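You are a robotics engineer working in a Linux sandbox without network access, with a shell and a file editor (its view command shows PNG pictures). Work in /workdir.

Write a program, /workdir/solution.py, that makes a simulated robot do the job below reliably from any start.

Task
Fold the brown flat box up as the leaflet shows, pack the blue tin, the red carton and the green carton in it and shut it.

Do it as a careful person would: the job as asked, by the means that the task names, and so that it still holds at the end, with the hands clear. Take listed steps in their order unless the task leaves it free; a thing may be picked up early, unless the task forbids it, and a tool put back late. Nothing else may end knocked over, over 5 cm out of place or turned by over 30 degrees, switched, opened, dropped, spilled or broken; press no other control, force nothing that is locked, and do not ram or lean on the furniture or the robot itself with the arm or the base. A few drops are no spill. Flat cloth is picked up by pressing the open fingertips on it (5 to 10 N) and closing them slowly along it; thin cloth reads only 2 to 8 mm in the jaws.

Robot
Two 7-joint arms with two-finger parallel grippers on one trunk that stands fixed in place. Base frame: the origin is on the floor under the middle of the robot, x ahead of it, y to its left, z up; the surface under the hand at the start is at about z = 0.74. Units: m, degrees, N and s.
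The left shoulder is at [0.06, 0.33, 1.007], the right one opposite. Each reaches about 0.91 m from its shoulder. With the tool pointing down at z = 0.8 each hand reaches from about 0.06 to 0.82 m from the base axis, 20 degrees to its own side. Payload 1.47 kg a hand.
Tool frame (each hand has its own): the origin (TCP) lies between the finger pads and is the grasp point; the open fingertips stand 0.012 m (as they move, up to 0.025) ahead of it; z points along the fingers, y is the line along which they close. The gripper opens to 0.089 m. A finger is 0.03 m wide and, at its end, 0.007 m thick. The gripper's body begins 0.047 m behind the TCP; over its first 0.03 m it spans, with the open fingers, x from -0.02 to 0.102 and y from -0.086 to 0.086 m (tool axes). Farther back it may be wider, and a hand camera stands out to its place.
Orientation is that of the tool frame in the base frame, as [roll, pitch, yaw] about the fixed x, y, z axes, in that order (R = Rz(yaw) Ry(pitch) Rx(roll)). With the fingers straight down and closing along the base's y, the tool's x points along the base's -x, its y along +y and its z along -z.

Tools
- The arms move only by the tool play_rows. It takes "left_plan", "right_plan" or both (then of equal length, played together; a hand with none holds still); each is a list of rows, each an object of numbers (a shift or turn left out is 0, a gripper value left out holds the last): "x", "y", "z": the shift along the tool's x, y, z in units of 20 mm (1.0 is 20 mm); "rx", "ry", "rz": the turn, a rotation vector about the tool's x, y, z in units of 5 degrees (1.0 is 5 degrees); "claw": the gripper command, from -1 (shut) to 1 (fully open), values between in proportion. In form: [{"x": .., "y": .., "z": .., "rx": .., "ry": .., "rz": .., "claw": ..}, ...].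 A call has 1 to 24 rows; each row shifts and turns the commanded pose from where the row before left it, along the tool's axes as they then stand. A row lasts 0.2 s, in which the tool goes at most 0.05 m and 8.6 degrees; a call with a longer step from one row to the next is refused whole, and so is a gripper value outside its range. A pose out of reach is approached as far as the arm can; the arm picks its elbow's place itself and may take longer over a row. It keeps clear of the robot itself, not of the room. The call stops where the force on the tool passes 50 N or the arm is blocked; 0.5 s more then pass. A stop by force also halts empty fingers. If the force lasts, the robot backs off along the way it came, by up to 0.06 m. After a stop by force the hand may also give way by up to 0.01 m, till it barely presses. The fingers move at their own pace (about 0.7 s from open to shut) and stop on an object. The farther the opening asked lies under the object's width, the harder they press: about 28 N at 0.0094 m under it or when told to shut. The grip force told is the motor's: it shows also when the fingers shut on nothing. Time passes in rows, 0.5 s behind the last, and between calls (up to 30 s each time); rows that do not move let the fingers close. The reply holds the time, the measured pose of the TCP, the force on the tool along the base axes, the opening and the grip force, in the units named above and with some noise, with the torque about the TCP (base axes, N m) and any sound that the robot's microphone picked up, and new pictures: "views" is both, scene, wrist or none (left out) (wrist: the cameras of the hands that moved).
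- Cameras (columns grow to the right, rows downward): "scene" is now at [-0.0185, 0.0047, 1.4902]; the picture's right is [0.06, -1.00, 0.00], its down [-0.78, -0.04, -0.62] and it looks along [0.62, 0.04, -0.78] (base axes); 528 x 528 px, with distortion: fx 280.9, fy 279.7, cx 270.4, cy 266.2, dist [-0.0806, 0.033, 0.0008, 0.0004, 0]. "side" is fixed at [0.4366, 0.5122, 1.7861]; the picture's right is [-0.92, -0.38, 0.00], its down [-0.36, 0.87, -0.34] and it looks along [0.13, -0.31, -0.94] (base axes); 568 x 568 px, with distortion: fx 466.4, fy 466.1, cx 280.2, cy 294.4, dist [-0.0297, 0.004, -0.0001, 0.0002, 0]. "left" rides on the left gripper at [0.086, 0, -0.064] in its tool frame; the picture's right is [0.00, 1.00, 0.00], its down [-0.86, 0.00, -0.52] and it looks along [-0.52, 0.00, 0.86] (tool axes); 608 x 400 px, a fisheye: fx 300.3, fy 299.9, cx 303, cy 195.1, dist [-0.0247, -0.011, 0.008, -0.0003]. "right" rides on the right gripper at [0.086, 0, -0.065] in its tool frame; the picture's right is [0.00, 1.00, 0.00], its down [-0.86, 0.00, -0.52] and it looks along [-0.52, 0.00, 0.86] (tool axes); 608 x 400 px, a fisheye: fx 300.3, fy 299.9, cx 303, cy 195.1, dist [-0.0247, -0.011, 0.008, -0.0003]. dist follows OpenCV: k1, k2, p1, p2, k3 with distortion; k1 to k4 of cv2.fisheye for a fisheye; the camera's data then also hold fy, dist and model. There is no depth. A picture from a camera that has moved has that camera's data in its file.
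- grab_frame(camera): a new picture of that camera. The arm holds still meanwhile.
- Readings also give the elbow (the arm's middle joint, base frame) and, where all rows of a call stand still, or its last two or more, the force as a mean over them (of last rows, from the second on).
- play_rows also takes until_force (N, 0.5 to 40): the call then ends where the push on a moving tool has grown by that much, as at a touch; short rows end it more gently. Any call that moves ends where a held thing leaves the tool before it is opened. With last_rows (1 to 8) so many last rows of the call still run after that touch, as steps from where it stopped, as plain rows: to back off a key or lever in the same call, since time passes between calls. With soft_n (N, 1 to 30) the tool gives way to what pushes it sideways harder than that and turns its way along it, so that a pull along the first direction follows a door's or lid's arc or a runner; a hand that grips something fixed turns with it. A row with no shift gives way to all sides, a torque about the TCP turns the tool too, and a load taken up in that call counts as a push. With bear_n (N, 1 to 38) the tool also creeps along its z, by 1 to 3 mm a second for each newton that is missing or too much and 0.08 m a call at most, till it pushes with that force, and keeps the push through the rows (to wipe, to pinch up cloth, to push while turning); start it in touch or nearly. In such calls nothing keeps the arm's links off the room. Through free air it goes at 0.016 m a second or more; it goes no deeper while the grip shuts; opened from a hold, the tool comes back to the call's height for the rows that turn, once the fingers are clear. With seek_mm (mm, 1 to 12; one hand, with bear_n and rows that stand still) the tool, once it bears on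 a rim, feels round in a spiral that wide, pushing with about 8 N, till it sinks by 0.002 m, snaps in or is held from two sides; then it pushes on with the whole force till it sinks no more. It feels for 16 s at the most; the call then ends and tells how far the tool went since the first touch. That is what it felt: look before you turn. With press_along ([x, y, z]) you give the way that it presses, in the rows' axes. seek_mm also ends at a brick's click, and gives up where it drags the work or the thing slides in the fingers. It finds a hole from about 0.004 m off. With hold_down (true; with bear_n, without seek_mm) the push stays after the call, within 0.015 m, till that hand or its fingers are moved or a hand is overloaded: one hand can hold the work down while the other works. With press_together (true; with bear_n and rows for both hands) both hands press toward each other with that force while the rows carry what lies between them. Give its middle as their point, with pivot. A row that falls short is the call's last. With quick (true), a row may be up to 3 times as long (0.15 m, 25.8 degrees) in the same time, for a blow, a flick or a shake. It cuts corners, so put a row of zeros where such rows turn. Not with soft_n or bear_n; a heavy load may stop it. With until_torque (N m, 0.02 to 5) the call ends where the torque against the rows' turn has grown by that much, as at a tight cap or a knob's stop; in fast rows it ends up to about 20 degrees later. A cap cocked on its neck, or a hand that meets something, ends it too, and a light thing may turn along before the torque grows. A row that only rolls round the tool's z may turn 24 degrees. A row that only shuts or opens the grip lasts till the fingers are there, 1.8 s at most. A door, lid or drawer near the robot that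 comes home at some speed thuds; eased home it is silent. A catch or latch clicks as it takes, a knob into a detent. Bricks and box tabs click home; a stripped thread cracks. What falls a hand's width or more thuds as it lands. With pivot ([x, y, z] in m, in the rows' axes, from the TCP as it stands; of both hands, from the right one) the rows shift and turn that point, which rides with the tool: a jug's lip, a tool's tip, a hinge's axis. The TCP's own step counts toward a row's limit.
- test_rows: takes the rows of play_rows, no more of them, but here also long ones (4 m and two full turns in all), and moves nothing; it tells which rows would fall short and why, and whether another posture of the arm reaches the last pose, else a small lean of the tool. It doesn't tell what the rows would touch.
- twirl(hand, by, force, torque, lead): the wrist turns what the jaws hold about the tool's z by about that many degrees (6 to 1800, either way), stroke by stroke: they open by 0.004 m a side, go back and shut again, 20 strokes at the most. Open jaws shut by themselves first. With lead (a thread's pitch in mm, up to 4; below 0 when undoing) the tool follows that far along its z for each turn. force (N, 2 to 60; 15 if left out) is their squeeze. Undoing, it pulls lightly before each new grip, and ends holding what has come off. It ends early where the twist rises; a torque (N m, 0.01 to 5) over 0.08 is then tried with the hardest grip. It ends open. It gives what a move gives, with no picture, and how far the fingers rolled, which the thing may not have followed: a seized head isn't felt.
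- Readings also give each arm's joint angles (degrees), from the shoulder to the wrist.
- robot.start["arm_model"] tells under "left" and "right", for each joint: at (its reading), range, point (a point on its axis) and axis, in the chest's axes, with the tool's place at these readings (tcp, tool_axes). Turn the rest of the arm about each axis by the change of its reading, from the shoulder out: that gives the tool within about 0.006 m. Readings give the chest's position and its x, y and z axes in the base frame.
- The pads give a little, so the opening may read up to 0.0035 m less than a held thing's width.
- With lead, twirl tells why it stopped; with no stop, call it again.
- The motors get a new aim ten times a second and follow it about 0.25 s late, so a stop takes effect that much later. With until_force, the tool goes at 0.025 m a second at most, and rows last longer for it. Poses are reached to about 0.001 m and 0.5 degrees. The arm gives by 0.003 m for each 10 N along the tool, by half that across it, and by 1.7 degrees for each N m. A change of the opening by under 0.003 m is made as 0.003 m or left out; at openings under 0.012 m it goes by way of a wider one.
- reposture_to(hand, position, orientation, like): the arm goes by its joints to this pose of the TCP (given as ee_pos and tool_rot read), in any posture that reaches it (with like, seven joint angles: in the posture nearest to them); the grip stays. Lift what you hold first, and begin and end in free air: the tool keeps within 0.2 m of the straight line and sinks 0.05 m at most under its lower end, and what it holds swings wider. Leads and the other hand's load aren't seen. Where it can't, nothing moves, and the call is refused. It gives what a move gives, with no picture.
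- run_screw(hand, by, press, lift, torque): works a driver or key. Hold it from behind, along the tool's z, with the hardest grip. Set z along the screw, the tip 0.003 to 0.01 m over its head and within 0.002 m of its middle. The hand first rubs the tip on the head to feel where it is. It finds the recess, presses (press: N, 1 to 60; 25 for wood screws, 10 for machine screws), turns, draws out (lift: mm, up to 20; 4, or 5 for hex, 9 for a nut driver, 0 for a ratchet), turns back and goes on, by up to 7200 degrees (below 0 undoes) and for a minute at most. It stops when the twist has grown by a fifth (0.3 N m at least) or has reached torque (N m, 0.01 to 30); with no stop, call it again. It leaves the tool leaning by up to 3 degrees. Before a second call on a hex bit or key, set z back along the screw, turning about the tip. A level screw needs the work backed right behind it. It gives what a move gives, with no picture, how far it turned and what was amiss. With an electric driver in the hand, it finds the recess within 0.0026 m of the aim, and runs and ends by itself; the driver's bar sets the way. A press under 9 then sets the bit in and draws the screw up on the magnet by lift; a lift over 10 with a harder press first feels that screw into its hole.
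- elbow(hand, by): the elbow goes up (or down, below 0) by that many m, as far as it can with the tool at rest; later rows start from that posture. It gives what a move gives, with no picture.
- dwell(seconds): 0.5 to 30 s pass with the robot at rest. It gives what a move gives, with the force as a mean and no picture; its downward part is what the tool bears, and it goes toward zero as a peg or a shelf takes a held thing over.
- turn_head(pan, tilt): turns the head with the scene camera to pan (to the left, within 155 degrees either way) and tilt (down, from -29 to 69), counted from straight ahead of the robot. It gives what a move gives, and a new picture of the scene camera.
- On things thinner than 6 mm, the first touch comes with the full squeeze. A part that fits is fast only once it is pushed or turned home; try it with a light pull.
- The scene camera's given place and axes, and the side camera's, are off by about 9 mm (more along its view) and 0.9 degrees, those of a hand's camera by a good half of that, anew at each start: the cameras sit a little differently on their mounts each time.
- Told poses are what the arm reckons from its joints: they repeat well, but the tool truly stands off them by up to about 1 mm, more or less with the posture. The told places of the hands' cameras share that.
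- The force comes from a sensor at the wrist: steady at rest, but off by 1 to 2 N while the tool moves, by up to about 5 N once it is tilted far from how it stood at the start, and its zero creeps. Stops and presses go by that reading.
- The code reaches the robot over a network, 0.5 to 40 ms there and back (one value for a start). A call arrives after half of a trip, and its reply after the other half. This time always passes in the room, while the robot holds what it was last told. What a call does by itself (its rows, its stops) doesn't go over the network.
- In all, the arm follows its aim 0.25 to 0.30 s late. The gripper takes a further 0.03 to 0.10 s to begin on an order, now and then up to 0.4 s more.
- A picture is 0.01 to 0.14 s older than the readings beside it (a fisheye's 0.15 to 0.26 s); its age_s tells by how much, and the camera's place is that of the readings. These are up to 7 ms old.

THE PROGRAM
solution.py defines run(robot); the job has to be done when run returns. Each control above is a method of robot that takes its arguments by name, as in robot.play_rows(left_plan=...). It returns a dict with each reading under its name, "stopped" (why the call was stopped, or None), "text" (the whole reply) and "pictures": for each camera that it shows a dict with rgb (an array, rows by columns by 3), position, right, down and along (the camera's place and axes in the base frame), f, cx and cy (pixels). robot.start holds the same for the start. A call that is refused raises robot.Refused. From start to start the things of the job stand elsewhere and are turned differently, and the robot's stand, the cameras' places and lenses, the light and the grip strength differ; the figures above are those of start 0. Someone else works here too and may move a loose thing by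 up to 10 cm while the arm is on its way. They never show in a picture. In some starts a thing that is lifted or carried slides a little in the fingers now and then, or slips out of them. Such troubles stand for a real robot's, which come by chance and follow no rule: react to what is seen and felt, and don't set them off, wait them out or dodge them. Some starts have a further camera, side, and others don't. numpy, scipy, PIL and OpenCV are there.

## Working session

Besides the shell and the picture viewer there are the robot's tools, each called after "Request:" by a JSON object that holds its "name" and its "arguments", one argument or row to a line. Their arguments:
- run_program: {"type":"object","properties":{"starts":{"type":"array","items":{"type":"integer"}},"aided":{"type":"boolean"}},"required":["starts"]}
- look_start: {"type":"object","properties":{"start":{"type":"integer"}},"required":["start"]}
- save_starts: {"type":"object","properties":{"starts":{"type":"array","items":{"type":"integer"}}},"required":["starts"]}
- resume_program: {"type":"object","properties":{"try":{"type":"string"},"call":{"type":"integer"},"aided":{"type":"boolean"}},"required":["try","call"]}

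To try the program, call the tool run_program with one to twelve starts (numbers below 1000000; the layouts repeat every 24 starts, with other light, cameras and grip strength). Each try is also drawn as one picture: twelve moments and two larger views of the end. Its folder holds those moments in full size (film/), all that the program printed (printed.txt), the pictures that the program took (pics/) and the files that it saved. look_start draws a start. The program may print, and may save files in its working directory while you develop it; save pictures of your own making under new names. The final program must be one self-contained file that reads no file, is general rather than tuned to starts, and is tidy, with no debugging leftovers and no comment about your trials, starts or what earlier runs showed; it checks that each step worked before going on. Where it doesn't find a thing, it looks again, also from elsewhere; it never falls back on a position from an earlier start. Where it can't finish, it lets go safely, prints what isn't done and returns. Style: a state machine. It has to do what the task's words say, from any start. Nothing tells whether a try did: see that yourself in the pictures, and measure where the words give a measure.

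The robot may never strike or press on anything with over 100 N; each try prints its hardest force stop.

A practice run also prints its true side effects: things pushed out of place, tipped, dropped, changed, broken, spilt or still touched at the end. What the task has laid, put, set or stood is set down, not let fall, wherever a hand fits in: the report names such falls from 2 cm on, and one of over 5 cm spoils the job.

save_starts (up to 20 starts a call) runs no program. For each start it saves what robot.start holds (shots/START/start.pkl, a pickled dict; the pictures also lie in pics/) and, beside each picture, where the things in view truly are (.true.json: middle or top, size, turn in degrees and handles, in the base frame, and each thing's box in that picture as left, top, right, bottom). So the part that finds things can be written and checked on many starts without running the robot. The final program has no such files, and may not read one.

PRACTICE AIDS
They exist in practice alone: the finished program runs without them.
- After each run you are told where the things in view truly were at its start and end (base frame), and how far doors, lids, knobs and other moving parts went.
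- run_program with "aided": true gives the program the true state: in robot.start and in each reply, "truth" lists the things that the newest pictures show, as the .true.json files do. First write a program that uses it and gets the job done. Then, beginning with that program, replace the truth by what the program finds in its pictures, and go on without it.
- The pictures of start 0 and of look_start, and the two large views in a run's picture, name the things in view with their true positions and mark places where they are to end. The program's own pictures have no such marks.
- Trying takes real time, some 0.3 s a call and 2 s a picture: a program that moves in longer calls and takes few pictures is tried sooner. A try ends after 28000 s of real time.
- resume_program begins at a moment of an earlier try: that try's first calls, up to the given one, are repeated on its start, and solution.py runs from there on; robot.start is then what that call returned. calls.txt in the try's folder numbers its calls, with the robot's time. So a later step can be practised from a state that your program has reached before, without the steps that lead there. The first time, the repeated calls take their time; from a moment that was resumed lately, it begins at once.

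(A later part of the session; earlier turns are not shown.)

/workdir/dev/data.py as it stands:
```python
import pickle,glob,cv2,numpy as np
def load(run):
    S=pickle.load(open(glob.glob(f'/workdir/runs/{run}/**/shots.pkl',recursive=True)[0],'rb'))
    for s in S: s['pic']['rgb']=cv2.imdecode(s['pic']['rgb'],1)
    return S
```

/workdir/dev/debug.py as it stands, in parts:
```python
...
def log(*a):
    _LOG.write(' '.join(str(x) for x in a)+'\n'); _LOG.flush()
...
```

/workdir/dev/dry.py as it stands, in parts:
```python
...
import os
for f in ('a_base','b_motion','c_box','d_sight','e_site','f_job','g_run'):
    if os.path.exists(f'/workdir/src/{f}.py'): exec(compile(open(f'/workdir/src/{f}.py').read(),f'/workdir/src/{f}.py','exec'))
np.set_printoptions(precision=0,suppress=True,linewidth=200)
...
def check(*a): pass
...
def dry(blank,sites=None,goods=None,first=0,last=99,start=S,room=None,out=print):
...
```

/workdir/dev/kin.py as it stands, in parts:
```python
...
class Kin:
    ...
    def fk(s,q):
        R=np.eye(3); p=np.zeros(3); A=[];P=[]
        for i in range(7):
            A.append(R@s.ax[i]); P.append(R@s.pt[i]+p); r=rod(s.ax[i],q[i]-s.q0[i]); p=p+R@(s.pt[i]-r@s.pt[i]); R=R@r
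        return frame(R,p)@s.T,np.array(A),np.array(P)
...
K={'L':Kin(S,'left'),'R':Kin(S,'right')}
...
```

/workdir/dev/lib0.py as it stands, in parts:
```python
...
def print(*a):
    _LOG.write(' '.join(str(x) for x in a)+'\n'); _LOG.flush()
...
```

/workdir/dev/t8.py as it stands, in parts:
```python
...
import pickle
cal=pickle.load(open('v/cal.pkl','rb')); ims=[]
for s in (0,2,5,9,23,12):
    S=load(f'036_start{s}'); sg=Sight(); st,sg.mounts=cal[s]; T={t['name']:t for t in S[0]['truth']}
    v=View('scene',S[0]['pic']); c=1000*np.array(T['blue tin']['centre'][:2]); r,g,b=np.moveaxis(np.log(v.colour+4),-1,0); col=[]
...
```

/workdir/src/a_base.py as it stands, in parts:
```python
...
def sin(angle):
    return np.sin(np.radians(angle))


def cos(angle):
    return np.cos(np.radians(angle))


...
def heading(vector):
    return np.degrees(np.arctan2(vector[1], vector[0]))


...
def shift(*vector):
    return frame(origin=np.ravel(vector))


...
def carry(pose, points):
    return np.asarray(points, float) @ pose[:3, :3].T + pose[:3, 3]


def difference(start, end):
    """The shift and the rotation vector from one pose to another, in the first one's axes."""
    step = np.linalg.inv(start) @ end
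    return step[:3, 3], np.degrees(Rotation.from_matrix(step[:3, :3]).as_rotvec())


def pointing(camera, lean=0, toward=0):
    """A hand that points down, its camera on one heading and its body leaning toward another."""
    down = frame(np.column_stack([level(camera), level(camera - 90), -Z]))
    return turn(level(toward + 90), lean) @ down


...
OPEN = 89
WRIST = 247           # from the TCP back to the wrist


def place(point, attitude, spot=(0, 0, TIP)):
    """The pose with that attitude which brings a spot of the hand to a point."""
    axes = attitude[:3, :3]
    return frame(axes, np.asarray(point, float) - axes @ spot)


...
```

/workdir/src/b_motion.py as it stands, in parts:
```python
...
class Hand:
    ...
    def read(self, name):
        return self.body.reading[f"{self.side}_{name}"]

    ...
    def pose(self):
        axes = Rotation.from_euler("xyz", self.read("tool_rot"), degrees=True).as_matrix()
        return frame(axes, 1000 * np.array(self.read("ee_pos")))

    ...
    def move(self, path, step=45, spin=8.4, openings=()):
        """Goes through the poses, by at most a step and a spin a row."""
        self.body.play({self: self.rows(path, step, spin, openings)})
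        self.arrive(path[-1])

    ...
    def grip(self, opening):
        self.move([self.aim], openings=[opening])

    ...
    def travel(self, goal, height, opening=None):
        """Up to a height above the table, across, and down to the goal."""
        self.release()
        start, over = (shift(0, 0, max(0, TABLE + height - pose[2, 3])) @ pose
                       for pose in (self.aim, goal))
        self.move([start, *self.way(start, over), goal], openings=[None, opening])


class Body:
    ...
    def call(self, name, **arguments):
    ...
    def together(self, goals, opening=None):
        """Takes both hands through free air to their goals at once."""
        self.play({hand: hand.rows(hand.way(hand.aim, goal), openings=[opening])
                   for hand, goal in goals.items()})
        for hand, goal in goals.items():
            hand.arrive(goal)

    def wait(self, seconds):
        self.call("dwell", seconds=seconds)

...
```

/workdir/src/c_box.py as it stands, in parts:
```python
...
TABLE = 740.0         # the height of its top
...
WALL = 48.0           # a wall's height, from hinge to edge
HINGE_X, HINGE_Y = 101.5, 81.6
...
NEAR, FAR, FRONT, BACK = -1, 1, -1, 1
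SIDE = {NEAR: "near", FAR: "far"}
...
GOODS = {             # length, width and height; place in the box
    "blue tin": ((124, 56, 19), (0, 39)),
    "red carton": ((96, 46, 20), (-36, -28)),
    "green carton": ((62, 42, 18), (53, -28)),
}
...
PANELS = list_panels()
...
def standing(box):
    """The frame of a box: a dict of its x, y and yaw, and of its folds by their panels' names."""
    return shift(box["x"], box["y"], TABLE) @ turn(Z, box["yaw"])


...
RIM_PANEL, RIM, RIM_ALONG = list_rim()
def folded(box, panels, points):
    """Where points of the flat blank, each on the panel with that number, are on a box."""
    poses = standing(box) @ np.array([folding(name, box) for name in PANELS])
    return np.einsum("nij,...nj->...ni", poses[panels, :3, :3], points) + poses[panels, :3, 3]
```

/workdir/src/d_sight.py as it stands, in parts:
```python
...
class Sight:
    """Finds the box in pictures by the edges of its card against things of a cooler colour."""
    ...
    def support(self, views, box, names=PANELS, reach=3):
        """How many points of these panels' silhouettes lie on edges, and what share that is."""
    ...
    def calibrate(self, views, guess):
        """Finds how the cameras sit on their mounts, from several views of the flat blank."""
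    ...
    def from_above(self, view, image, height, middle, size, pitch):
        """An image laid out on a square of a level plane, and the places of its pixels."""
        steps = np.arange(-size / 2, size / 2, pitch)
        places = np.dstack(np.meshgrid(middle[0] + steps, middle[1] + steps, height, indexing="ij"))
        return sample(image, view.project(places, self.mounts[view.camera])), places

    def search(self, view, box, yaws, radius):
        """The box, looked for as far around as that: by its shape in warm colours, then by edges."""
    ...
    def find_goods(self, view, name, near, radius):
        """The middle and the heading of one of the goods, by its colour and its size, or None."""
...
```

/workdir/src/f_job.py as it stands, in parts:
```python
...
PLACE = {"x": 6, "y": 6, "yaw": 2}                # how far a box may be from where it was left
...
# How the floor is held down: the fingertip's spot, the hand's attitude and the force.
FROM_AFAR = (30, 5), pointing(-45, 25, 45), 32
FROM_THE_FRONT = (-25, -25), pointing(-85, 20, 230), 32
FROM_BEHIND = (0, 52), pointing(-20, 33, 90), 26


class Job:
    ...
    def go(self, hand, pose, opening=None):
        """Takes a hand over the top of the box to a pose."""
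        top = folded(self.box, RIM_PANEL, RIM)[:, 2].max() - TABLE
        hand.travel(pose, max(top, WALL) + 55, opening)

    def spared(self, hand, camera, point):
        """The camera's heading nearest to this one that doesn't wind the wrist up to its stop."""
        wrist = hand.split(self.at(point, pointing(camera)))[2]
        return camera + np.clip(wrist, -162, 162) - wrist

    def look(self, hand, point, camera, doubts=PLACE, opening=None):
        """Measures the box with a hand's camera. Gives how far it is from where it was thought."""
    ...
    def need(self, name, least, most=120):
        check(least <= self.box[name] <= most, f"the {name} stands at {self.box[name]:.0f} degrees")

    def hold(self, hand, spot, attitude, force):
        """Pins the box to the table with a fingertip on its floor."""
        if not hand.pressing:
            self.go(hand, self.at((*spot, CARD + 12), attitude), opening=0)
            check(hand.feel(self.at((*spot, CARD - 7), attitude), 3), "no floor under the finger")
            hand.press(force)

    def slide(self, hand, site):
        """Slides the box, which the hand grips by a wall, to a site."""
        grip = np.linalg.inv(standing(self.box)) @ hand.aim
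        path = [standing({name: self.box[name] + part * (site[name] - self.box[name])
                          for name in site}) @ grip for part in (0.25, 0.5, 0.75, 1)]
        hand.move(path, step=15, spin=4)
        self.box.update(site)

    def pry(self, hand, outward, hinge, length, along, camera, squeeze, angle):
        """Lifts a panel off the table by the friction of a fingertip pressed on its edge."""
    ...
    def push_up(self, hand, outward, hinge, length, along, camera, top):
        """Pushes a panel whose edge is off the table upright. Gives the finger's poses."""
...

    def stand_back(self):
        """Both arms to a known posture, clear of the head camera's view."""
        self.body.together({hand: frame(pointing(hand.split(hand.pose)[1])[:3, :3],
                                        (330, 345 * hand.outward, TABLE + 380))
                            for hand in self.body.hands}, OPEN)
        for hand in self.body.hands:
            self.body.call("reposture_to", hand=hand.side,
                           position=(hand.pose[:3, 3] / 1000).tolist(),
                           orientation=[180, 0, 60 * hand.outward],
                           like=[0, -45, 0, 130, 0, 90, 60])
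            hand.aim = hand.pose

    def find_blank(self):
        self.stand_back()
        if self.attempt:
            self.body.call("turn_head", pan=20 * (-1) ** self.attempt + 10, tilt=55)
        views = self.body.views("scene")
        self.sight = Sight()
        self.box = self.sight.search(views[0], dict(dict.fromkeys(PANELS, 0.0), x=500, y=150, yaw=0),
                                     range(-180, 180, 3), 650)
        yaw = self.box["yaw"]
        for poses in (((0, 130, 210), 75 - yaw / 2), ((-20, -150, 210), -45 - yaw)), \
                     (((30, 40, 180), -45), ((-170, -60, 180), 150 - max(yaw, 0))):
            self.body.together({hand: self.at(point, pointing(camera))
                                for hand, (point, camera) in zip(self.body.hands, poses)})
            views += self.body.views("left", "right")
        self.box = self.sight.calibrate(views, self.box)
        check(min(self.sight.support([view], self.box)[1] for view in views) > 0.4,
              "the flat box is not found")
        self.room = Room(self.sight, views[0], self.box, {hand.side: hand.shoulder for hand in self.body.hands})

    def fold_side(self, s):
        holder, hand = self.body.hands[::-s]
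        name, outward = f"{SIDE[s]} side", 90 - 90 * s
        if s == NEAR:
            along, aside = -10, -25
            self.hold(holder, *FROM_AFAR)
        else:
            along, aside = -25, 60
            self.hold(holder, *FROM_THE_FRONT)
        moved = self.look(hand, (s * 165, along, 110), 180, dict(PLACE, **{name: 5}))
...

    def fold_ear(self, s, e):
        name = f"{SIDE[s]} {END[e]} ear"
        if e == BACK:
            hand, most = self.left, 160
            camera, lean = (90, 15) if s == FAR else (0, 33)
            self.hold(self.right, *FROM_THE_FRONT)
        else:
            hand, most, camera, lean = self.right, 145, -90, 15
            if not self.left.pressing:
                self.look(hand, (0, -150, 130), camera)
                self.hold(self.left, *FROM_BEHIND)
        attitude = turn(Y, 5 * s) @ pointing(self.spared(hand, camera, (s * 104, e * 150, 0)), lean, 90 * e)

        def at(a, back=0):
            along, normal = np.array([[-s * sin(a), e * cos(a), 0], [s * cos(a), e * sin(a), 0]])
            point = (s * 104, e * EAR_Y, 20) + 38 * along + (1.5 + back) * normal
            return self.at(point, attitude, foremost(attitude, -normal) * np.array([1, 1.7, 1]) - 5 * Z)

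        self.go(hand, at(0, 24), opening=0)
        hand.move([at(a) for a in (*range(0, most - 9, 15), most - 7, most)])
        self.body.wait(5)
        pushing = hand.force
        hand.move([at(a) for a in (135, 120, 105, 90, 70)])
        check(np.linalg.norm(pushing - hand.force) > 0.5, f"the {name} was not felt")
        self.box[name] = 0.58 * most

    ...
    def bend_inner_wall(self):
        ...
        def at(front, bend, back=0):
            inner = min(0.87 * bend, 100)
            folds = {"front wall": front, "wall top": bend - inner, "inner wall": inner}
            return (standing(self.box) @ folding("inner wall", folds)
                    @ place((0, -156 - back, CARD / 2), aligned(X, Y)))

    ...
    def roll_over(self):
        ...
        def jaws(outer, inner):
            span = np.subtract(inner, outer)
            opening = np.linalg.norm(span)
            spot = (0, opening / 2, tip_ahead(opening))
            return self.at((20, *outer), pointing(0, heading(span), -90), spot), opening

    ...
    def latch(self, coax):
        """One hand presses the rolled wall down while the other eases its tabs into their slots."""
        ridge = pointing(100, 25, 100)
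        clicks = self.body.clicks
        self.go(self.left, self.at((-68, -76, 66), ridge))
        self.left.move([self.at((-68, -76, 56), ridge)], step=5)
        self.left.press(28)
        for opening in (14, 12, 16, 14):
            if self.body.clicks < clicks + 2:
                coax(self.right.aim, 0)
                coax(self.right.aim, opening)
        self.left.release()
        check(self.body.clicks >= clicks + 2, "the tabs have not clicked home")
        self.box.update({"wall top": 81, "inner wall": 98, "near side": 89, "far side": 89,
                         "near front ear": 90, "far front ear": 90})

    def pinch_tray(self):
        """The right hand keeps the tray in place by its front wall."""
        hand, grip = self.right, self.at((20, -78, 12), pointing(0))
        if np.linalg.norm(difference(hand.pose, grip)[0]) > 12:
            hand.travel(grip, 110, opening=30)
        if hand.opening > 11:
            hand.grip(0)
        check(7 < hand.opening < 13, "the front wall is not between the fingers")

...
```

```bash
cd /workdir && cat > src/e_site.py <<'E'


# ------------------------------------------------------- room on the table

def patch(*rectangles):
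    """Points 20 mm apart at most that fill some rectangles (x from, x to, y from, y to)."""
    return [(x, y, 0) for x0, x1, y0, y1 in rectangles
            for x in np.linspace(x0, x1, (x1 - x0) // 20 + 2)
            for y in np.linspace(y0, y1, (y1 - y0) // 20 + 2)]


# What a stage of the work needs round the box: free room for card and hands, the table under
# some points, and each wrist's extreme places neither too near its shoulder nor too far.
FOLDING = {
    "free": patch((-135, 140, 130, 325), (-150, 175, -140, 200), (175, 190, -100, 100),
                  (-100, 100, -185, -140), (-15, 40, -225, -185)),
    "borne": [(-80, -80, 0), (-80, 80, 0), (0, -195, 0)],
    "left": [(-164, 260, 279), (165, -25, 381), (163, 184, 341)],
    "right": [(0, -377, 282), (0, 6, 257), (163, -184, 347)],
}
LIDDING = {
    "free": patch((-135, 140, -115, 325), (-20, 20, 325, 470)),
    "borne": [(-110, -85, 0), (-110, 85, 0), (-10, 330, 0)],
    "left": [(-153, 370, 333), (-129, 197, 342), (153, 402, 423)],
    "right": [(0, -245, 269), (0, 39, 370), (53, -28, 371)],
}
REACH = {"left": (260, 680), "right": (335, 690)}


def laid(sites, points):
    """Where points in the box's frame are with the box at each site (rows of x, y and yaw)."""
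    (x, y, yaw), (u, v, w) = sites.T[..., None], np.transpose(points)
    return np.dstack(np.broadcast_arrays(x + u * cos(yaw) - v * sin(yaw),
                                         y + u * sin(yaw) + v * cos(yaw), TABLE + w))


class Room:
    """What lies and stands round the blank, from the head camera's picture of the table."""

    PITCH = 4

    def __init__(self, sight, view, box, shoulders):
        self.shoulders = shoulders
        self.goods = {name: sight.find_goods(view, name, (450, -50), 400) for name in GOODS}
        tones, places = sight.from_above(view, np.dstack([np.log(view.light + 10), 4 * view.warmth]),
                                         TABLE, (500, 100), 1600, self.PITCH)
        self.corner = places[0, 0, :2]
        edges = np.linalg.norm(np.dstack(np.gradient(tones, axis=(0, 1))), axis=2) > 0.068

        blank, rim = np.zeros(edges.shape, np.uint8), self.cells(folded(box, RIM_PANEL, RIM))
        for number in range(len(PANELS)):
            cv2.fillPoly(blank, [rim[RIM_PANEL == number, ::-1]], 1)
        seen, eye = cv2.dilate(blank, np.ones((7, 7))) == 0, view.pose[:3, 3]
        for shoulder in shoulders.values():
            hidden = eye + (shoulder - eye) * (TABLE - eye[2]) / (shoulder[2] - eye[2])
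            seen &= np.linalg.norm(places - hidden, axis=2) > 230

        ahead = seen & (abs(places[..., 1]) < 350)
        lines = (cv2.dilate(np.uint8(edges), np.ones((3, 1))) & ahead).sum(axis=1)
        x = places[:, 0, 0]
        rims = x[(x < box["x"] - 60) & (lines > 0.85 * ahead.sum(axis=1))]
        self.brink = max(rims - 2 * self.PITCH, default=box["x"] - 150)
        edges &= seen & (places[..., 0] > self.brink + 4 * self.PITCH)
        self.clearance = self.PITCH * cv2.distanceTransform(np.uint8(~edges), cv2.DIST_L2, 5)

    def cells(self, points):
        return np.int32(np.round((points[..., :2] - self.corner) / self.PITCH))

    def crowding(self, sites, points, margin):
        """How badly, at each site, these points come within a margin of other things."""
        rows, columns = np.moveaxis(self.cells(laid(sites, points)), -1, 0)
        short = np.clip(1 - self.clearance[rows, columns] / margin, 0, 1) ** 2
        return 30 * short.max(axis=1) + short.sum(axis=1)

    def site(self, box, needs):
        """The best place for the box that it can be slid to from where it is."""
        here = np.array([box["x"], box["y"], box["yaw"]])
        sites = np.mgrid[300:620:8, 0:320:10, -30:31:3].reshape(3, -1).T
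        cost = abs(sites - here) @ (0.004, 0.004, 0.02)
        cost += (np.clip(self.brink - laid(sites, needs["borne"])[..., 0], 0, None) ** 2).sum(1) / 25
        for side, (least, most) in REACH.items():
            reach = np.linalg.norm(laid(sites, needs[side]) - self.shoulders[side], axis=2)
            cost += ((reach - np.clip(reach, least, most)) ** 2).sum(axis=1) / 100
        sites, cost = sites[cost < cost.min() + 60], cost[cost < cost.min() + 60]
        cost += self.crowding(sites, needs["free"], 28)
        card = carry(np.linalg.inv(standing(box)), folded(box, RIM_PANEL, RIM))[::4]
        for part in (0.25, 0.5, 0.75):
            cost += self.crowding(here + part * (sites - here), card, 8) / 3
        return dict(zip(("x", "y", "yaw"), map(float, sites[np.argmin(cost)])))
E
cat > dev/t5.py <<'E'
from dry import *
import dry as DR
from data import load
cal=pickle.load(open('v/cal.pkl','rb')); ims=[]
SH={'left':np.array([60,330,1007.]),'right':np.array([60,-330,1007.])}
G={}
for f in ('a_base','b_motion','c_box','d_sight','e_site'): exec(open(f'/workdir/src/{f}.py').read(),G)
for s in cal:
    D=load(f'036_start{s}'); v=G['View']('scene',D[0]['pic']); sg=G['Sight'](); st,sg.mounts=cal[s]
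    t=time.time(); r=G['Room'](sg,v,st,SH); sites=[]
    start=pickle.load(open(f'/workdir/shots/{s}/start.pkl','rb'))
    res=dry((st['x'],st['y'],st['yaw']),goods=r.goods,start=start,room=r,out=lambda *a:sites.append(a[1]) if len(a)>1 else 0)
    o=''
    for i,x in res.items():
        if x['err'][0]>1 or x['lim'][0]<10: o+=f" {i}:{x['lim'][1]}{x['lim'][2]}={x['lim'][0]}@{x['lim'][3]}"+(f"E{x['err']}" if x['err'][0]>1 else '')
        if x['gap'][0]<22: o+=f" {i}:g{x['gap']}"
        if x['jump'][0]>25: o+=f" {i}:j{x['jump']}"
    cl=[round(r.clearance[tuple(r.cells(laid(p[None],n['free']))[0].T)].min()) for p,n in zip(sites,(FOLDING,LIDDING))]
    print(s,*sites,cl,o.replace(', ',',').replace("'",''),f'{time.time()-t:.1f}s')
    im,_=sg.from_above(v,v.colour,TABLE,(500,100),1600,4); im=np.uint8(im[...,::-1]).copy(); im[r.clearance==0]=(0,0,255); im[r.cells(np.array([r.brink,0]))[0]]=(0,255,0)
    for p,n,c in zip(sites,(FOLDING,LIDDING),((255,0,0),(0,255,255))): im[tuple(r.cells(laid(p[None],n['free']))[0].T)]=c
    im=im[::-1,::-1][110:300,40:330].copy(); cv2.putText(im,str(s),(5,20),0,0.7,(0,255,255),2); ims.append(cv2.resize(im,None,fx=1.3,fy=1.3,interpolation=0))
cv2.imwrite('v/a.png',np.vstack([np.hstack(ims[i*4:i*4+4]) for i in range(3)]))
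E
OMP_NUM_THREADS=1 python3 dev/t5.py
```

```text
0 [532. 200. -21.] [548. 120.   3.] [17, 29]  0:r4=1@4E(325,r,5) 0:g(15,1,6,4) 0:j(28,r,4,4) 9:j(27,r,4,4) 10:g(16,2,8,20) 11:g(18,2,9,1) 2.1s
2 [516. 210.  -6.] [548. 120.   3.] [29, 28]  0:r4=1@4E(448,r,5) 0:g(6,1,11,4) 0:j(38,r,4,3) 1:r7=9@13 3:g(16,6,5,14) 10:g(16,2,8,20) 11:g(18,2,9,1) 2.0s
4 [308. 290.  -3.] [316. 210. -15.] [22, 20]  0:r7=5@2 0:g(20,1,6,4) 3:l7=3@16 3:g(-1,12,11,1) 5:l4=5@2 7:r7=8@1 9:j(27,r,7,1) 10:l4=1@20E(53,l,20) 10:g(-10,2,9,20) 11:l4=1@1E(60,l,1) 11:g(0,1,9,1) 17:l4=4@1 18:r1=7@3 3.0s
5 [484. 110.   0.] [484. 110.   0.] [28, 31]  0:r7=5@2 2:g(4,0,6,5) 3:g(-12,1,6,1) 10:g(16,2,8,20) 11:g(18,2,9,1) 2.8s
6 [300. 300.  -3.] [436. 140.   0.] [29, 30]  0:r7=6@2 0:g(0,14,11,4) 1:g(-15,20,11,4) 2:g(10,15,11,1) 3:l7=3@16 3:g(16,6,5,14) 5:l4=6@2 7:r7=8@1 9:j(27,r,7,1) 10:l4=1@20E(66,l,20) 10:g(-16,2,9,20) 11:l4=1@1E(69,l,1) 11:g(-1,2,10,1) 18:r1=6@3 2.9s
9 [308. 300.   0.] [436.  80.   0.] [28, 34]  0:r7=5@2 1:g(14,20,11,4) 3:l7=3@16 3:g(16,6,5,14) 5:l4=4@2 7:r7=8@1 10:l4=1@20E(56,l,20) 10:g(-12,2,9,20) 11:l4=1@1E(64,l,1) 11:g(-2,1,9,1) 18:r1=6@3 3.0s
12 [300. 300.  -3.] [412. 120.  -6.] [26, 28]  0:r7=6@2 3:l7=3@16 3:g(16,6,5,14) 5:l4=6@2 7:r7=8@1 9:j(27,r,7,1) 10:l4=1@20E(67,l,20) 10:g(-16,2,9,20) 11:l4=1@1E(69,l,1) 11:g(-1,2,10,1) 18:r1=7@3 2.8s
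14 [300. 300.  -3.] [396.  90.  -9.] [26, 31]  0:r7=5@2 0:g(21,1,6,4) 3:l7=3@16 3:g(16,6,5,14) 5:l4=6@2 7:r7=8@1 9:j(27,r,7,1) 10:l4=1@20E(66,l,20) 10:g(-16,2,9,20) 11:l4=1@1E(69,l,1) 11:g(-1,2,10,1) 17:l4=9@1 18:r1=7@3 3.0s
15 [308. 300.   0.] [436.  90.   0.] [28, 29]  0:l7=6@2 3:l7=3@16 3:g(16,6,5,14) 5:l4=4@2 7:r7=9@1 10:l4=1@20E(56,l,20) 10:g(-12,2,9,20) 11:l4=1@1E(64,l,1) 11:g(-2,1,9,1) 3.1s
17 [300. 300.  -3.] [404. 130.  -6.] [30, 24]  0:l7=3@2 3:l7=3@16 3:g(16,6,5,14) 5:l4=6@2 7:r7=8@1 9:j(27,r,7,1) 10:l4=1@20E(66,l,20) 10:g(-16,2,9,20) 11:l4=1@1E(69,l,1) 11:g(-1,2,10,1) 17:l4=8@1 18:r1=7@3 3.3s
18 [452. 220.   3.] [452. 190.   3.] [26, 54]  0:r7=6@2 0:g(-13,14,11,4) 1:g(-34,17,11,2) 2:g(-18,15,11,1) 3:g(17,6,5,14) 10:g(16,2,8,20) 11:g(18,2,9,1) 2.8s
23 [332. 290.  -3.] [428. 120.  -3.] [32, 28]  0:r7=5@2 3:l7=5@15 3:g(16,6,5,14) 7:r7=8@1 10:l4=1@20 10:g(16,2,8,20) 11:l4=4@1 11:g(18,2,9,1) 12:l1=8@9 13:g(12,16,16,4) 21:l1=9@9 3.2s
```

View /workdir/v/a.png

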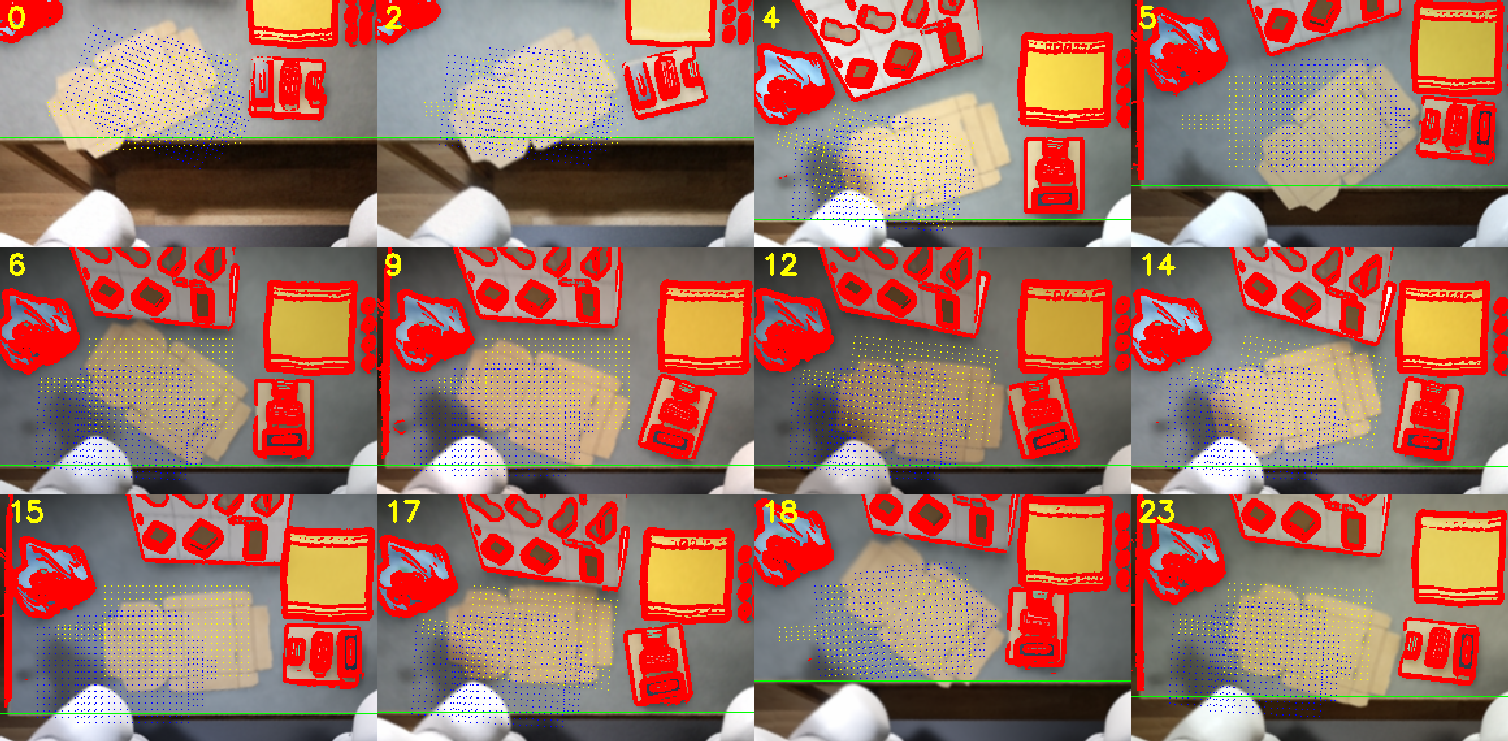

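```bash
cd /workdir && python3 - <<'E'
s=open('src/e_site.py').read()
s=s.replace('"left": [(-164, 260, 279), (165, -25, 381), (163, 184, 341)],','"left": [(-164, 260, 279), (-82, 37, 302), (165, -25, 381), (163, 184, 341)],')
s=s.replace('REACH = {"left": (260, 680)','REACH = {"left": (255, 680)')
open('src/e_site.py','w').write(s)
s=open('src/f_job.py').read()
a=s.index('    def stand_back'); b=s.index('    def fold_ear')
s=s[:a]+'''    def stand_back(self):
        """Both arms to a known posture, clear of the head camera's view."""
        spots = {hand: np.array([330, 345 * hand.outward, TABLE + 380]) for hand in self.body.hands}
        self.body.together({hand: shift(spot) @ pointing(60 * hand.outward)
                            for hand, spot in spots.items()}, OPEN)
        for hand, spot in spots.items():
            self.body.call("reposture_to", hand=hand.side, position=(spot / 1000).tolist(),
                           orientation=[180, 0, 60 * hand.outward], like=[0, -45, 0, 130, 0, 90, 60])
            hand.aim = hand.pose

    def find_blank(self):
        self.stand_back()
        self.body.call("turn_head", pan=(10, -10, 30)[self.attempt % 3], tilt=58)
        views = self.body.views("scene")
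        self.sight = Sight()
        flat = dict(dict.fromkeys(PANELS, 0.0), x=500, y=150, yaw=0)
        self.box = self.sight.search(views[0], flat, range(-180, 180, 3), 650)
        over = shift(np.clip(self.box["x"], 400, 540), np.clip(self.box["y"], 100, 220), TABLE)
        for poses in (((30, 70, 190), -45), ((-130, -110, 190), 160)), \\
                     (((0, 170, 200), 60), ((-20, -130, 200), -60)):
            self.body.together({hand: over @ place(point, pointing(camera))
                                for hand, (point, camera) in zip(self.body.hands, poses)})
            views += self.body.views("left", "right")
        self.box = self.sight.calibrate(views, self.box)
        check(min(self.sight.support([view], self.box)[1] for view in views) > 0.4,
              "the flat box is not found")
        self.room = Room(self.sight, views[0], self.box,
                         {hand.side: hand.shoulder for hand in self.body.hands})

    def fold_side(self, s):
        holder, hand = self.body.hands[::-s]
        name, outward = f"{SIDE[s]} side", 90 - 90 * s
        if s == NEAR:
            along, aside, yaw = -25, -40, self.box["yaw"]
            toward = np.clip(55 - yaw, 20, 75) - min(yaw, 0)
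            self.hold(holder, (25, along), pointing(toward - 90, 30, toward), 32)
        else:
            along, aside = -25, 55
            self.hold(holder, *FROM_THE_FRONT)
        moved = self.look(hand, (s * 160, along - 20, 70), 180, dict(PLACE, **{name: 5}))
        check(moved < 12, "the box has been moved")
        if self.box[name] < 18:
            self.pry(hand, outward, HINGE_X, WALL, along * Y, 180, 11, 55)
        camera = self.spared(hand, 180, (s * 85, aside, 0))
        at = self.push_up(hand, outward, HINGE_X, WALL, along * Y, camera, 36)

        def over(a):
            return at(38 * cos(a) + 1.5 * sin(a), 1.5 + 38 * sin(a) - 1.5 * cos(a), aside - along)

        hand.move([at(1.5, 36, aside - along)] + [over(a) for a in (100, 110, 120, 130, 139)], step=15)
        self.body.wait(6)
        hand.move([over(a) for a in (120, 105, 90)] + [at(24, 38, aside - along)])
        self.box[name] = 78
        self.look(hand, (s * 135, 50 * s - 10, 80), 180 + 40 * s, dict(PLACE, **{name: 10}))
        self.need(name, 68, 95)

    def slide_blank(self):
        hand, site = self.right, self.room.site(self.box, FOLDING)
        self.go(self.left, standing(site) @ place((60, 220, 130), pointing(30)))
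        self.go(hand, self.at((-HINGE_X - 4, -25, 20), pointing(90)), opening=45)
        hand.grip(0)
        check(1 < hand.opening < 6, "the near side is not between the fingers")
        self.box["x"], self.box["y"], _ = carry(standing(self.box), (-3, 0, 0))
        self.slide(hand, site)
        hand.grip(40)

'''+s[b:]
s=s.replace("FROM_AFAR = (30, 5), pointing(-45, 25, 45), 32\n","")
s=s.replace("self.at((20, *outer)","self.at((PINCH, *outer)").replace("self.at((20, -78, 12)","self.at((PINCH, -78, 12)").replace("(-68, -76,","(-62, -76,")
s=s.replace("FROM_BEHIND = (0, 52), pointing(-20, 33, 90), 26\n","FROM_BEHIND = (0, 52), pointing(-20, 33, 90), 26\nPINCH = 40                                        # where along the front wall it is pinched\n")
s=s.replace("hand.travel(pose, max(top, WALL) + 55, opening)","hand.travel(pose, top + 55, opening)")
open('src/f_job.py','w').write(s)
s=open('src/e_site.py').read()
s=s.replace("(-15, 40, -225, -185)","(-15, 60, -225, -185)")
open('src/e_site.py','w').write(s)
E
OMP_NUM_THREADS=1 python3 dev/t5.py
```

```text
0 [516. 220.  -3.] [548. 120.   3.] [20, 29]  3:g(17,6,5,14) 9:r4=32@4E(2,r,4) 9:j(26,r,4,4) 1.9s
2 [516. 210.  -3.] [548. 120.   3.] [21, 28]  3:g(16,6,5,14) 1.7s
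4 [364. 260.   3.] [316. 210. -15.] [16, 20]  3:g(16,6,5,14) 5:l4=3@1 10:l4=7@20 11:l4=9@1 17:l4=4@1 18:r4=7@4 21:r1=4@24 2.7s
5 [476. 110.   0.] [476. 110.   0.] [32, 37]  3:g(18,6,5,14) 2.4s
6 [372. 280.   6.] [436. 140.   0.] [14, 30]  1:g(-34,12,6,4) 2:g(7,14,11,1) 3:g(17,6,5,14) 5:l4=4@1 6:j(31,l,3,3) 10:l4=7@20 11:l4=8@1 2.8s
9 [412. 130.  -9.] [412.  70.  -6.] [8, 31]  1:g(-19,12,6,4) 3:g(16,6,5,14) 5:l4=9@1 2.6s
12 [380. 260.   6.] [412. 120.  -6.] [18, 28]  1:g(13,12,6,4) 3:g(16,6,5,14) 5:l4=2@1 2.7s
14 [372. 270.   6.] [396.  90.  -9.] [20, 31]  3:g(16,6,5,14) 5:l4=3@1 10:l4=8@20 11:l4=9@1 17:l4=9@1 3.1s
15 [420. 120.  -9.] [420.  80.  -3.] [20, 30]  3:g(16,6,5,14) 2.9s
17 [372. 300.   9.] [404. 130.  -6.] [18, 24]  3:g(17,6,5,14) 5:l4=5@1 6:j(28,l,3,3) 10:l4=6@20 11:l4=8@1 17:l4=8@1 3.2s
18 [452. 220.   3.] [452. 190.   3.] [26, 54]  1:g(-36,12,6,4) 2:g(-9,14,11,1) 3:g(16,6,5,14) 2.8s
23 [380. 230.  -3.] [412. 120.  -6.] [22, 34]  1:g(-2,12,6,4) 3:g(17,6,5,14) 5:l4=7@1 2.9s
```

```bash
cd /workdir && python3 - <<'E'
s=open('src/f_job.py').read()
s=s.replace('''        for poses in (((30, 70, 190), -45), ((-130, -110, 190), 160)), \\
                     (((0, 170, 200), 60), ((-20, -130, 200), -60)):''','''        for poses in ((((0, 170, 200), 60), ((-20, -130, 200), -60)),
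                      (((60, 110, 180), -30), ((-150, -120, 180), 160))):''')
open('src/f_job.py','w').write(s)
s=open('src/e_site.py').read()
a=s.index('# What a stage'); b=s.index('def laid')
s=s[:a]+'''def stances(*hands):
    """Poses of a hand, each from its fingertips' place, its lean and that lean's heading."""
    return np.array([place(point, pointing(0, lean, toward)) for point, lean, toward in hands])


# What a stage of the work needs round the box: free room for the card and the hands, the
# table under some points, and the most cramped and stretched poses of each arm in reach.
FOLDING = {
    "free": patch((-135, 140, 130, 325), (-150, 175, -140, 200), (175, 190, -100, 100),
                  (-100, 100, -185, -140), (-15, 60, -225, -185)),
    "borne": [(-80, -80, 0), (-80, 80, 0), (0, -195, 0)],
    "left": stances(((-140, 116, 20), 33, 99), ((-62, -76, 56), 25, 100), ((165, -25, 70), 0, 0),
                    ((140, 116, 60), 16, 72)),
    "right": stances(((0, -170, 90), 50, -90), ((0, -130, 20), 30, 90), ((140, -116, 60), 16, -72)),
}
LIDDING = {
    "free": patch((-135, 140, -115, 325), (-20, 20, 325, 470)),
    "borne": [(-110, -85, 0), (-110, 85, 0), (-10, 330, 0)],
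    "left": stances(((-125, 220, 120), 35, 100), ((-129, 197, 70), 0, 0), ((125, 240, 150), 30, 80)),
    "right": stances(((0, -90, 48), 35, -90), ((0, 39, 100), 0, 0), ((53, -28, 100), 0, 0)),
}
REACH = {"left": (200, 605), "right": (265, 620)}     # from the shoulder to the forearm's end


'''+s[b:]
s=s.replace('''            reach = np.linalg.norm(laid(sites, needs[side]) - self.shoulders[side], axis=2)
''','''            wrists = [laid(sites, needs[side][:, :3] @ (0, 0, back - WRIST, 1)) for back in (0, 1)]
            arm = wrists[0] - self.shoulders[side]
            along = (arm * (wrists[1] - wrists[0])).sum(axis=2)
            reach = np.hypot(along, np.sqrt((arm ** 2).sum(axis=2) - along ** 2) - WRIST_OFFSET)
''')
open('src/e_site.py','w').write(s)
s=open('src/a_base.py').read()
s=s.replace("WRIST = 247           # from the TCP back to the wrist\n","WRIST = 247           # from the TCP back to the wrist\nWRIST_OFFSET = 76     # and from there across to the forearm's end\n")
open('src/a_base.py','w').write(s)
E
cat > dev/o4.py <<'E'
from dry import *
k=kin.K['L']
for j4 in (181,175,170,165,160,150,60,50,40,35,30,25):
    q=k.q0.copy(); q[3]=np.radians(j4); P=k.fk(q)[2]; print(j4,round(np.linalg.norm(P[5]-P[0])),end='; ')
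print()
def d5(site,needs,side):
    sites=np.array([site],float); sh=np.array([60,330 if side=='left' else -330,1007])
    w=[laid(sites, needs[side][:, :3] @ (0, 0, back - WRIST, 1)) for back in (0, 1)]; arm=w[0]-sh; al=(arm*(w[1]-w[0])).sum(2)
    return np.hypot(al,np.sqrt((arm**2).sum(2)-al**2)-76)[0]
for p in [(440,210,4),(390,210,0),(360,210,0),(380,260,6),(390,210,-16),(420,210,-16),(330,210,-8),(360,210,-8),(460,170,-24),(500,170,-24),(540,210,-8),(500,210,0),(516,220,-3),(500,210,8),(460,210,8)]: print(p,d5(p,FOLDING,'left'),d5(p,FOLDING,'right'))
for p in [(440,105,4),(360,70,0),(390,70,0),(330,20,-15),(390,70,-30),(500,120,-15),(460,120,-15),(540,170,0),(316,210,-15)]: print(p,d5(p,LIDDING,'left'),d5(p,LIDDING,'right'))
E
python3 dev/o4.py; OMP_NUM_THREADS=1 python3 dev/t5.py
```

```text
181 134; 175 165; 170 191; 165 217; 160 242; 150 293; 60 615; 50 631; 40 642; 35 645; 30 648; 25 649; 
(440, 210, 4) [163. 235. 492. 464.] [365. 595. 591.]
(390, 210, 0) [146. 188. 446. 427.] [297. 569. 533.]
(360, 210, 0) [126. 160. 418. 397.] [272. 555. 509.]
(380, 260, 6) [146. 165. 423. 411.] [347. 607. 581.]
(390, 210, -16) [232. 195. 448. 468.] [232. 572. 464.]
(420, 210, -16) [256. 224. 476. 498.] [254. 588. 489.]
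(330, 210, -8) [148. 134. 393. 390.] [214. 543. 451.]
(360, 210, -8) [168. 162. 420. 419.] [236. 556. 474.]
(460, 170, -24) [315. 279. 525. 557.] [238. 580. 468.]
(500, 170, -24) [351. 317. 561. 596.] [269. 605. 503.]
(540, 210, -8) [316. 336. 590. 597.] [389. 658. 625.]
(500, 210, 0) [236. 294. 551. 535.] [396. 631. 625.]
(516, 220, -3) [272. 308. 565. 561.] [398. 650. 631.]
(500, 210, 8) [193. 293. 548. 510.] [445. 629. 658.]
(460, 210, 8) [158. 255. 509. 471.] [407. 605. 624.]
(440, 105, 4) [190. 181. 470.] [366. 540. 532.]
(360, 70, 0) [144. 130. 410.] [265. 468. 449.]
(390, 70, 0) [162. 154. 437.] [291. 485. 470.]
(330, 20, -15) [187. 157. 456.] [168. 416. 379.]
(390, 70, -30) [353. 253. 590.] [219. 492. 440.]
(500, 120, -15) [373. 300. 631.] [364. 597. 567.]
(460, 120, -15) [340. 261. 593.] [330. 571. 538.]
(540, 170, 0) [329. 287. 605.] [470. 654. 644.]
(316, 210, -15) [302. 153. 487.] [298. 570. 517.]
0 [516. 220.  -3.] [548. 120.   0.] [20, 30]  3:g(17,6,5,14) 9:r4=32@4E(2,r,4) 9:j(26,r,4,4) 2.0s
2 [516. 210.  -3.] [548. 120.   3.] [21, 28]  3:g(16,6,5,14) 1.9s
4 [356. 270.   0.] [340. 200. -12.] [13, 16]  3:g(18,6,5,14) 5:l4=7@1 6:j(28,l,3,3) 10:l4=5@20 11:l4=7@1 17:l4=5@1 18:r4=8@4 3.0s
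5 [476. 110.  -3.] [476. 110.  -3.] [28, 31]  1:r7=7@14 3:g(17,6,5,14) 2.9s
6 [396. 200. -15.] [428. 100.  -3.] [8, 28]  1:g(-20,13,11,12) 2:g(6,14,11,1) 3:r7=9@2 7:r7=5@1 9:j(36,r,7,1) 18:r1=6@3 3.1s
9 [412. 130.  -9.] [436.  70.  -3.] [8, 28]  1:g(10,13,11,12) 3:g(16,6,5,14) 5:l4=9@1 3.0s
12 [388. 190.  -9.] [412. 100.  -6.] [8, 30]  3:g(16,6,5,14) 5:l4=9@1 7:r7=5@1 18:r1=7@3 2.8s
14 [388. 180. -12.] [404.  90.  -9.] [17, 24]  3:r7=9@2 3:g(17,6,5,14) 7:r7=2@1 9:j(30,r,7,1) 18:r1=6@3 2.9s
15 [428. 120.  -9.] [428.  50.  -3.] [16, 32]  3:g(16,6,5,14) 3.0s
17 [388. 220.  -9.] [404. 130.  -6.] [0, 24]  3:r7=9@2 3:g(18,6,5,14) 6:j(27,l,1,3) 7:r7=6@1 17:l4=8@1 18:r1=7@3 3.1s
18 [468. 220.   3.] [460. 190.   3.] [25, 50]  1:g(-34,13,11,12) 2:g(-9,14,11,1) 3:g(16,6,5,14) 2.8s
23 [460. 140. -12.] [460. 100.  -3.] [11, 29]  3:g(16,6,5,14) 2.9s
```

```bash
cd /workdir && python3 - <<'E'
s=open('src/f_job.py').read()
s=s.replace('''            along, aside, yaw = -25, -40, self.box["yaw"]
            toward = np.clip(55 - yaw, 20, 75) - min(yaw, 0)
            self.hold(holder, (25, along), pointing(toward - 90, 30, toward), 32)
''','''            along, aside = -10, -35
            self.hold(holder, *FROM_AFAR)
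''')
s=s.replace("FROM_THE_FRONT = ","FROM_AFAR = (25, -10), pointing(-40, 27, 50), 32\nFROM_THE_FRONT = ",1)
s=s.replace("place((0, -156 - back","place((-30, -156 - back")
open('src/f_job.py','w').write(s)
s=open('src/e_site.py').read()
s=s.replace('REACH = {"left": (200, 605), "right": (265, 620)}','REACH = {"left": (175, 605), "right": (290, 615)}')
s=s.replace('[(-80, -80, 0), (-80, 80, 0), (0, -195, 0)]','[(-75, -80, 0), (-60, 80, 0), (0, -195, 0)]')
s=s.replace("((0, -170, 90), 50, -90), ((0, -130, 20), 30, 90)","((-30, -170, 90), 50, -90), ((-30, -130, 20), 30, 90)")
open('src/e_site.py','w').write(s)
E
OMP_NUM_THREADS=1 python3 dev/t5.py
```

```text
0 [508. 220.  -3.] [548. 120.   0.] [20, 30]  3:g(17,6,5,14) 2.1s
2 [508. 210.  -3.] [548. 120.   3.] [23, 28]  3:g(16,6,5,14) 2.0s
4 [364. 260.   3.] [444. 150.  12.] [16, 20]  3:g(16,6,5,14) 5:l4=3@1 6:j(30,l,1,3) 10:l4=6@20 11:l4=8@1 13:l4=6@4 17:l4=6@1 18:r4=7@4 2.9s
5 [484. 110.   3.] [484. 110.   3.] [28, 39]  3:g(18,6,5,14) 10:g(21,8,12,31) 11:g(21,8,12,1) 2.6s
6 [364. 280.   6.] [412. 140.  -3.] [20, 34]  1:g(16,22,6,7) 3:g(17,6,5,14) 5:l4=4@1 10:l4=5@20 11:l4=7@1 17:l4=8@1 3.1s
9 [356. 310.   9.] [428.  80.   3.] [17, 34]  1:g(15,22,6,7) 3:g(17,6,5,14) 5:l4=6@1 10:l4=4@20 11:l4=6@1 13:l4=8@4 17:l4=9@1 2.9s
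12 [372. 290.   9.] [412. 140.  -3.] [20, 31]  3:g(16,6,5,14) 5:l4=3@1 6:j(26,l,3,3) 10:l4=7@20 11:l4=8@1 17:l4=8@1 2.9s
14 [372. 270.   6.] [396. 140.  -6.] [20, 29]  3:g(16,6,5,14) 5:l4=3@1 6:j(27,l,3,3) 10:l4=7@20 11:l4=8@1 17:l4=7@1 2.8s
15 [436. 110.  -3.] [436.  90.   0.] [14, 29]  3:g(18,6,5,14) 5:l4=7@1 2.9s
17 [372. 300.   9.] [396. 140.  -6.] [18, 29]  3:g(17,6,5,14) 5:l4=5@1 10:l4=6@20 11:l4=8@1 17:l4=7@1 2.8s
18 [452. 220.   3.] [452. 190.   3.] [26, 54]  1:g(15,14,11,12) 3:g(16,6,5,14) 2.7s
23 [388. 290.   6.] [444. 150.   6.] [24, 28]  3:g(17,6,5,14) 5:l4=8@1 17:l4=8@1 2.9s
```

```bash
cd /workdir && python3 - <<'E'
s=open('src/f_job.py').read()
s=s.replace("PINCH = 40                                        # where along the front wall it is pinched\n","")
s=s.replace("self.at((PINCH, *outer)","self.at((55, *outer)").replace("(-62, -76,","(-55, -76,").replace("ridge = pointing(100, 25, 100)","ridge = pointing(90, 25, 90)")
s=s.replace('''        hand, grip = self.right, self.at((PINCH, -78, 12), pointing(0))
        if np.linalg.norm(difference(hand.pose, grip)[0]) > 12:
            hand.travel(grip, 110, opening=30)
''','''        hand, grip = self.right, self.at((0, -78, 12), pointing(0))
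        way = np.linalg.norm(difference(hand.pose, grip)[0])
        if way > 12:
            hand.grip(24)
            hand.travel(grip, 110 * (way > 70))
''')
s=s.replace("camera, lean = (90, 15) if s == FAR else (0, 33)","camera, lean = (90, 15) if s == FAR else (0, 38)").replace("at(0, 24), opening=0","at(0, 18), opening=0")
open('src/f_job.py','w').write(s)
s=open('src/e_site.py').read()
s=s.replace("((-140, 116, 20), 33, 99), ((-62, -76, 56), 25, 100)","((-134, 116, 20), 38, 98), ((-55, -76, 56), 25, 90)")
s=s.replace('"left": (175, 605)','"left": (185, 605)').replace("(-15, 60, -225, -185)","(-15, 70, -225, -185)").replace("(-75, -80, 0)","(-70, -80, 0)")
open('src/e_site.py','w').write(s)
E
OMP_NUM_THREADS=1 python3 dev/t5.py
```

```text
0 [508. 230.  -3.] [548. 120.   0.] [28, 30]  3:g(17,6,5,14) 2.2s
2 [508. 220.  -3.] [548. 120.   3.] [26, 28]  3:g(17,6,5,14) 2.2s
4 [356. 260.   3.] [444. 150.  12.] [22, 20]  3:g(16,6,5,14) 5:l4=7@1 6:j(30,l,1,3) 10:l4=9@20 13:l4=6@2 17:l4=5@1 18:r4=7@4 3.1s
5 [476. 110.   0.] [476. 110.   0.] [32, 37]  3:g(18,6,5,14) 2.8s
6 [364. 280.   6.] [436. 140.   0.] [20, 30]  1:g(16,22,6,7) 3:g(17,6,5,14) 5:l4=8@1 10:l4=9@20 2.9s
9 [364. 300.  12.] [428.  80.   0.] [20, 34]  1:g(15,22,6,7) 3:g(16,6,5,14) 5:l4=6@1 6:j(26,l,1,3) 10:l4=9@20 3.0s
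12 [364. 300.   9.] [412. 120.  -6.] [24, 28]  3:g(17,6,5,14) 5:l4=9@1 6:j(26,l,3,3) 10:l4=9@20 3.2s
14 [364. 300.   9.] [404. 140.  -6.] [25, 26]  3:g(17,6,5,14) 5:l4=8@2 10:l4=9@20 17:l4=8@1 3.2s
15 [348. 280.   6.] [436.  90.   0.] [20, 29]  3:g(17,6,5,14) 5:l4=6@2 10:l4=8@20 11:l4=9@1 3.1s
17 [364. 300.   9.] [404. 130.  -6.] [26, 24]  3:g(17,6,5,14) 5:l4=8@2 10:l4=9@20 17:l4=8@1 3.4s
18 [452. 220.   6.] [452. 190.   6.] [30, 40]  1:g(15,14,11,12) 3:g(16,6,5,14) 2.9s
23 [380. 280.   6.] [452. 120.   6.] [32, 34]  3:g(17,6,5,14) 3.2s
```

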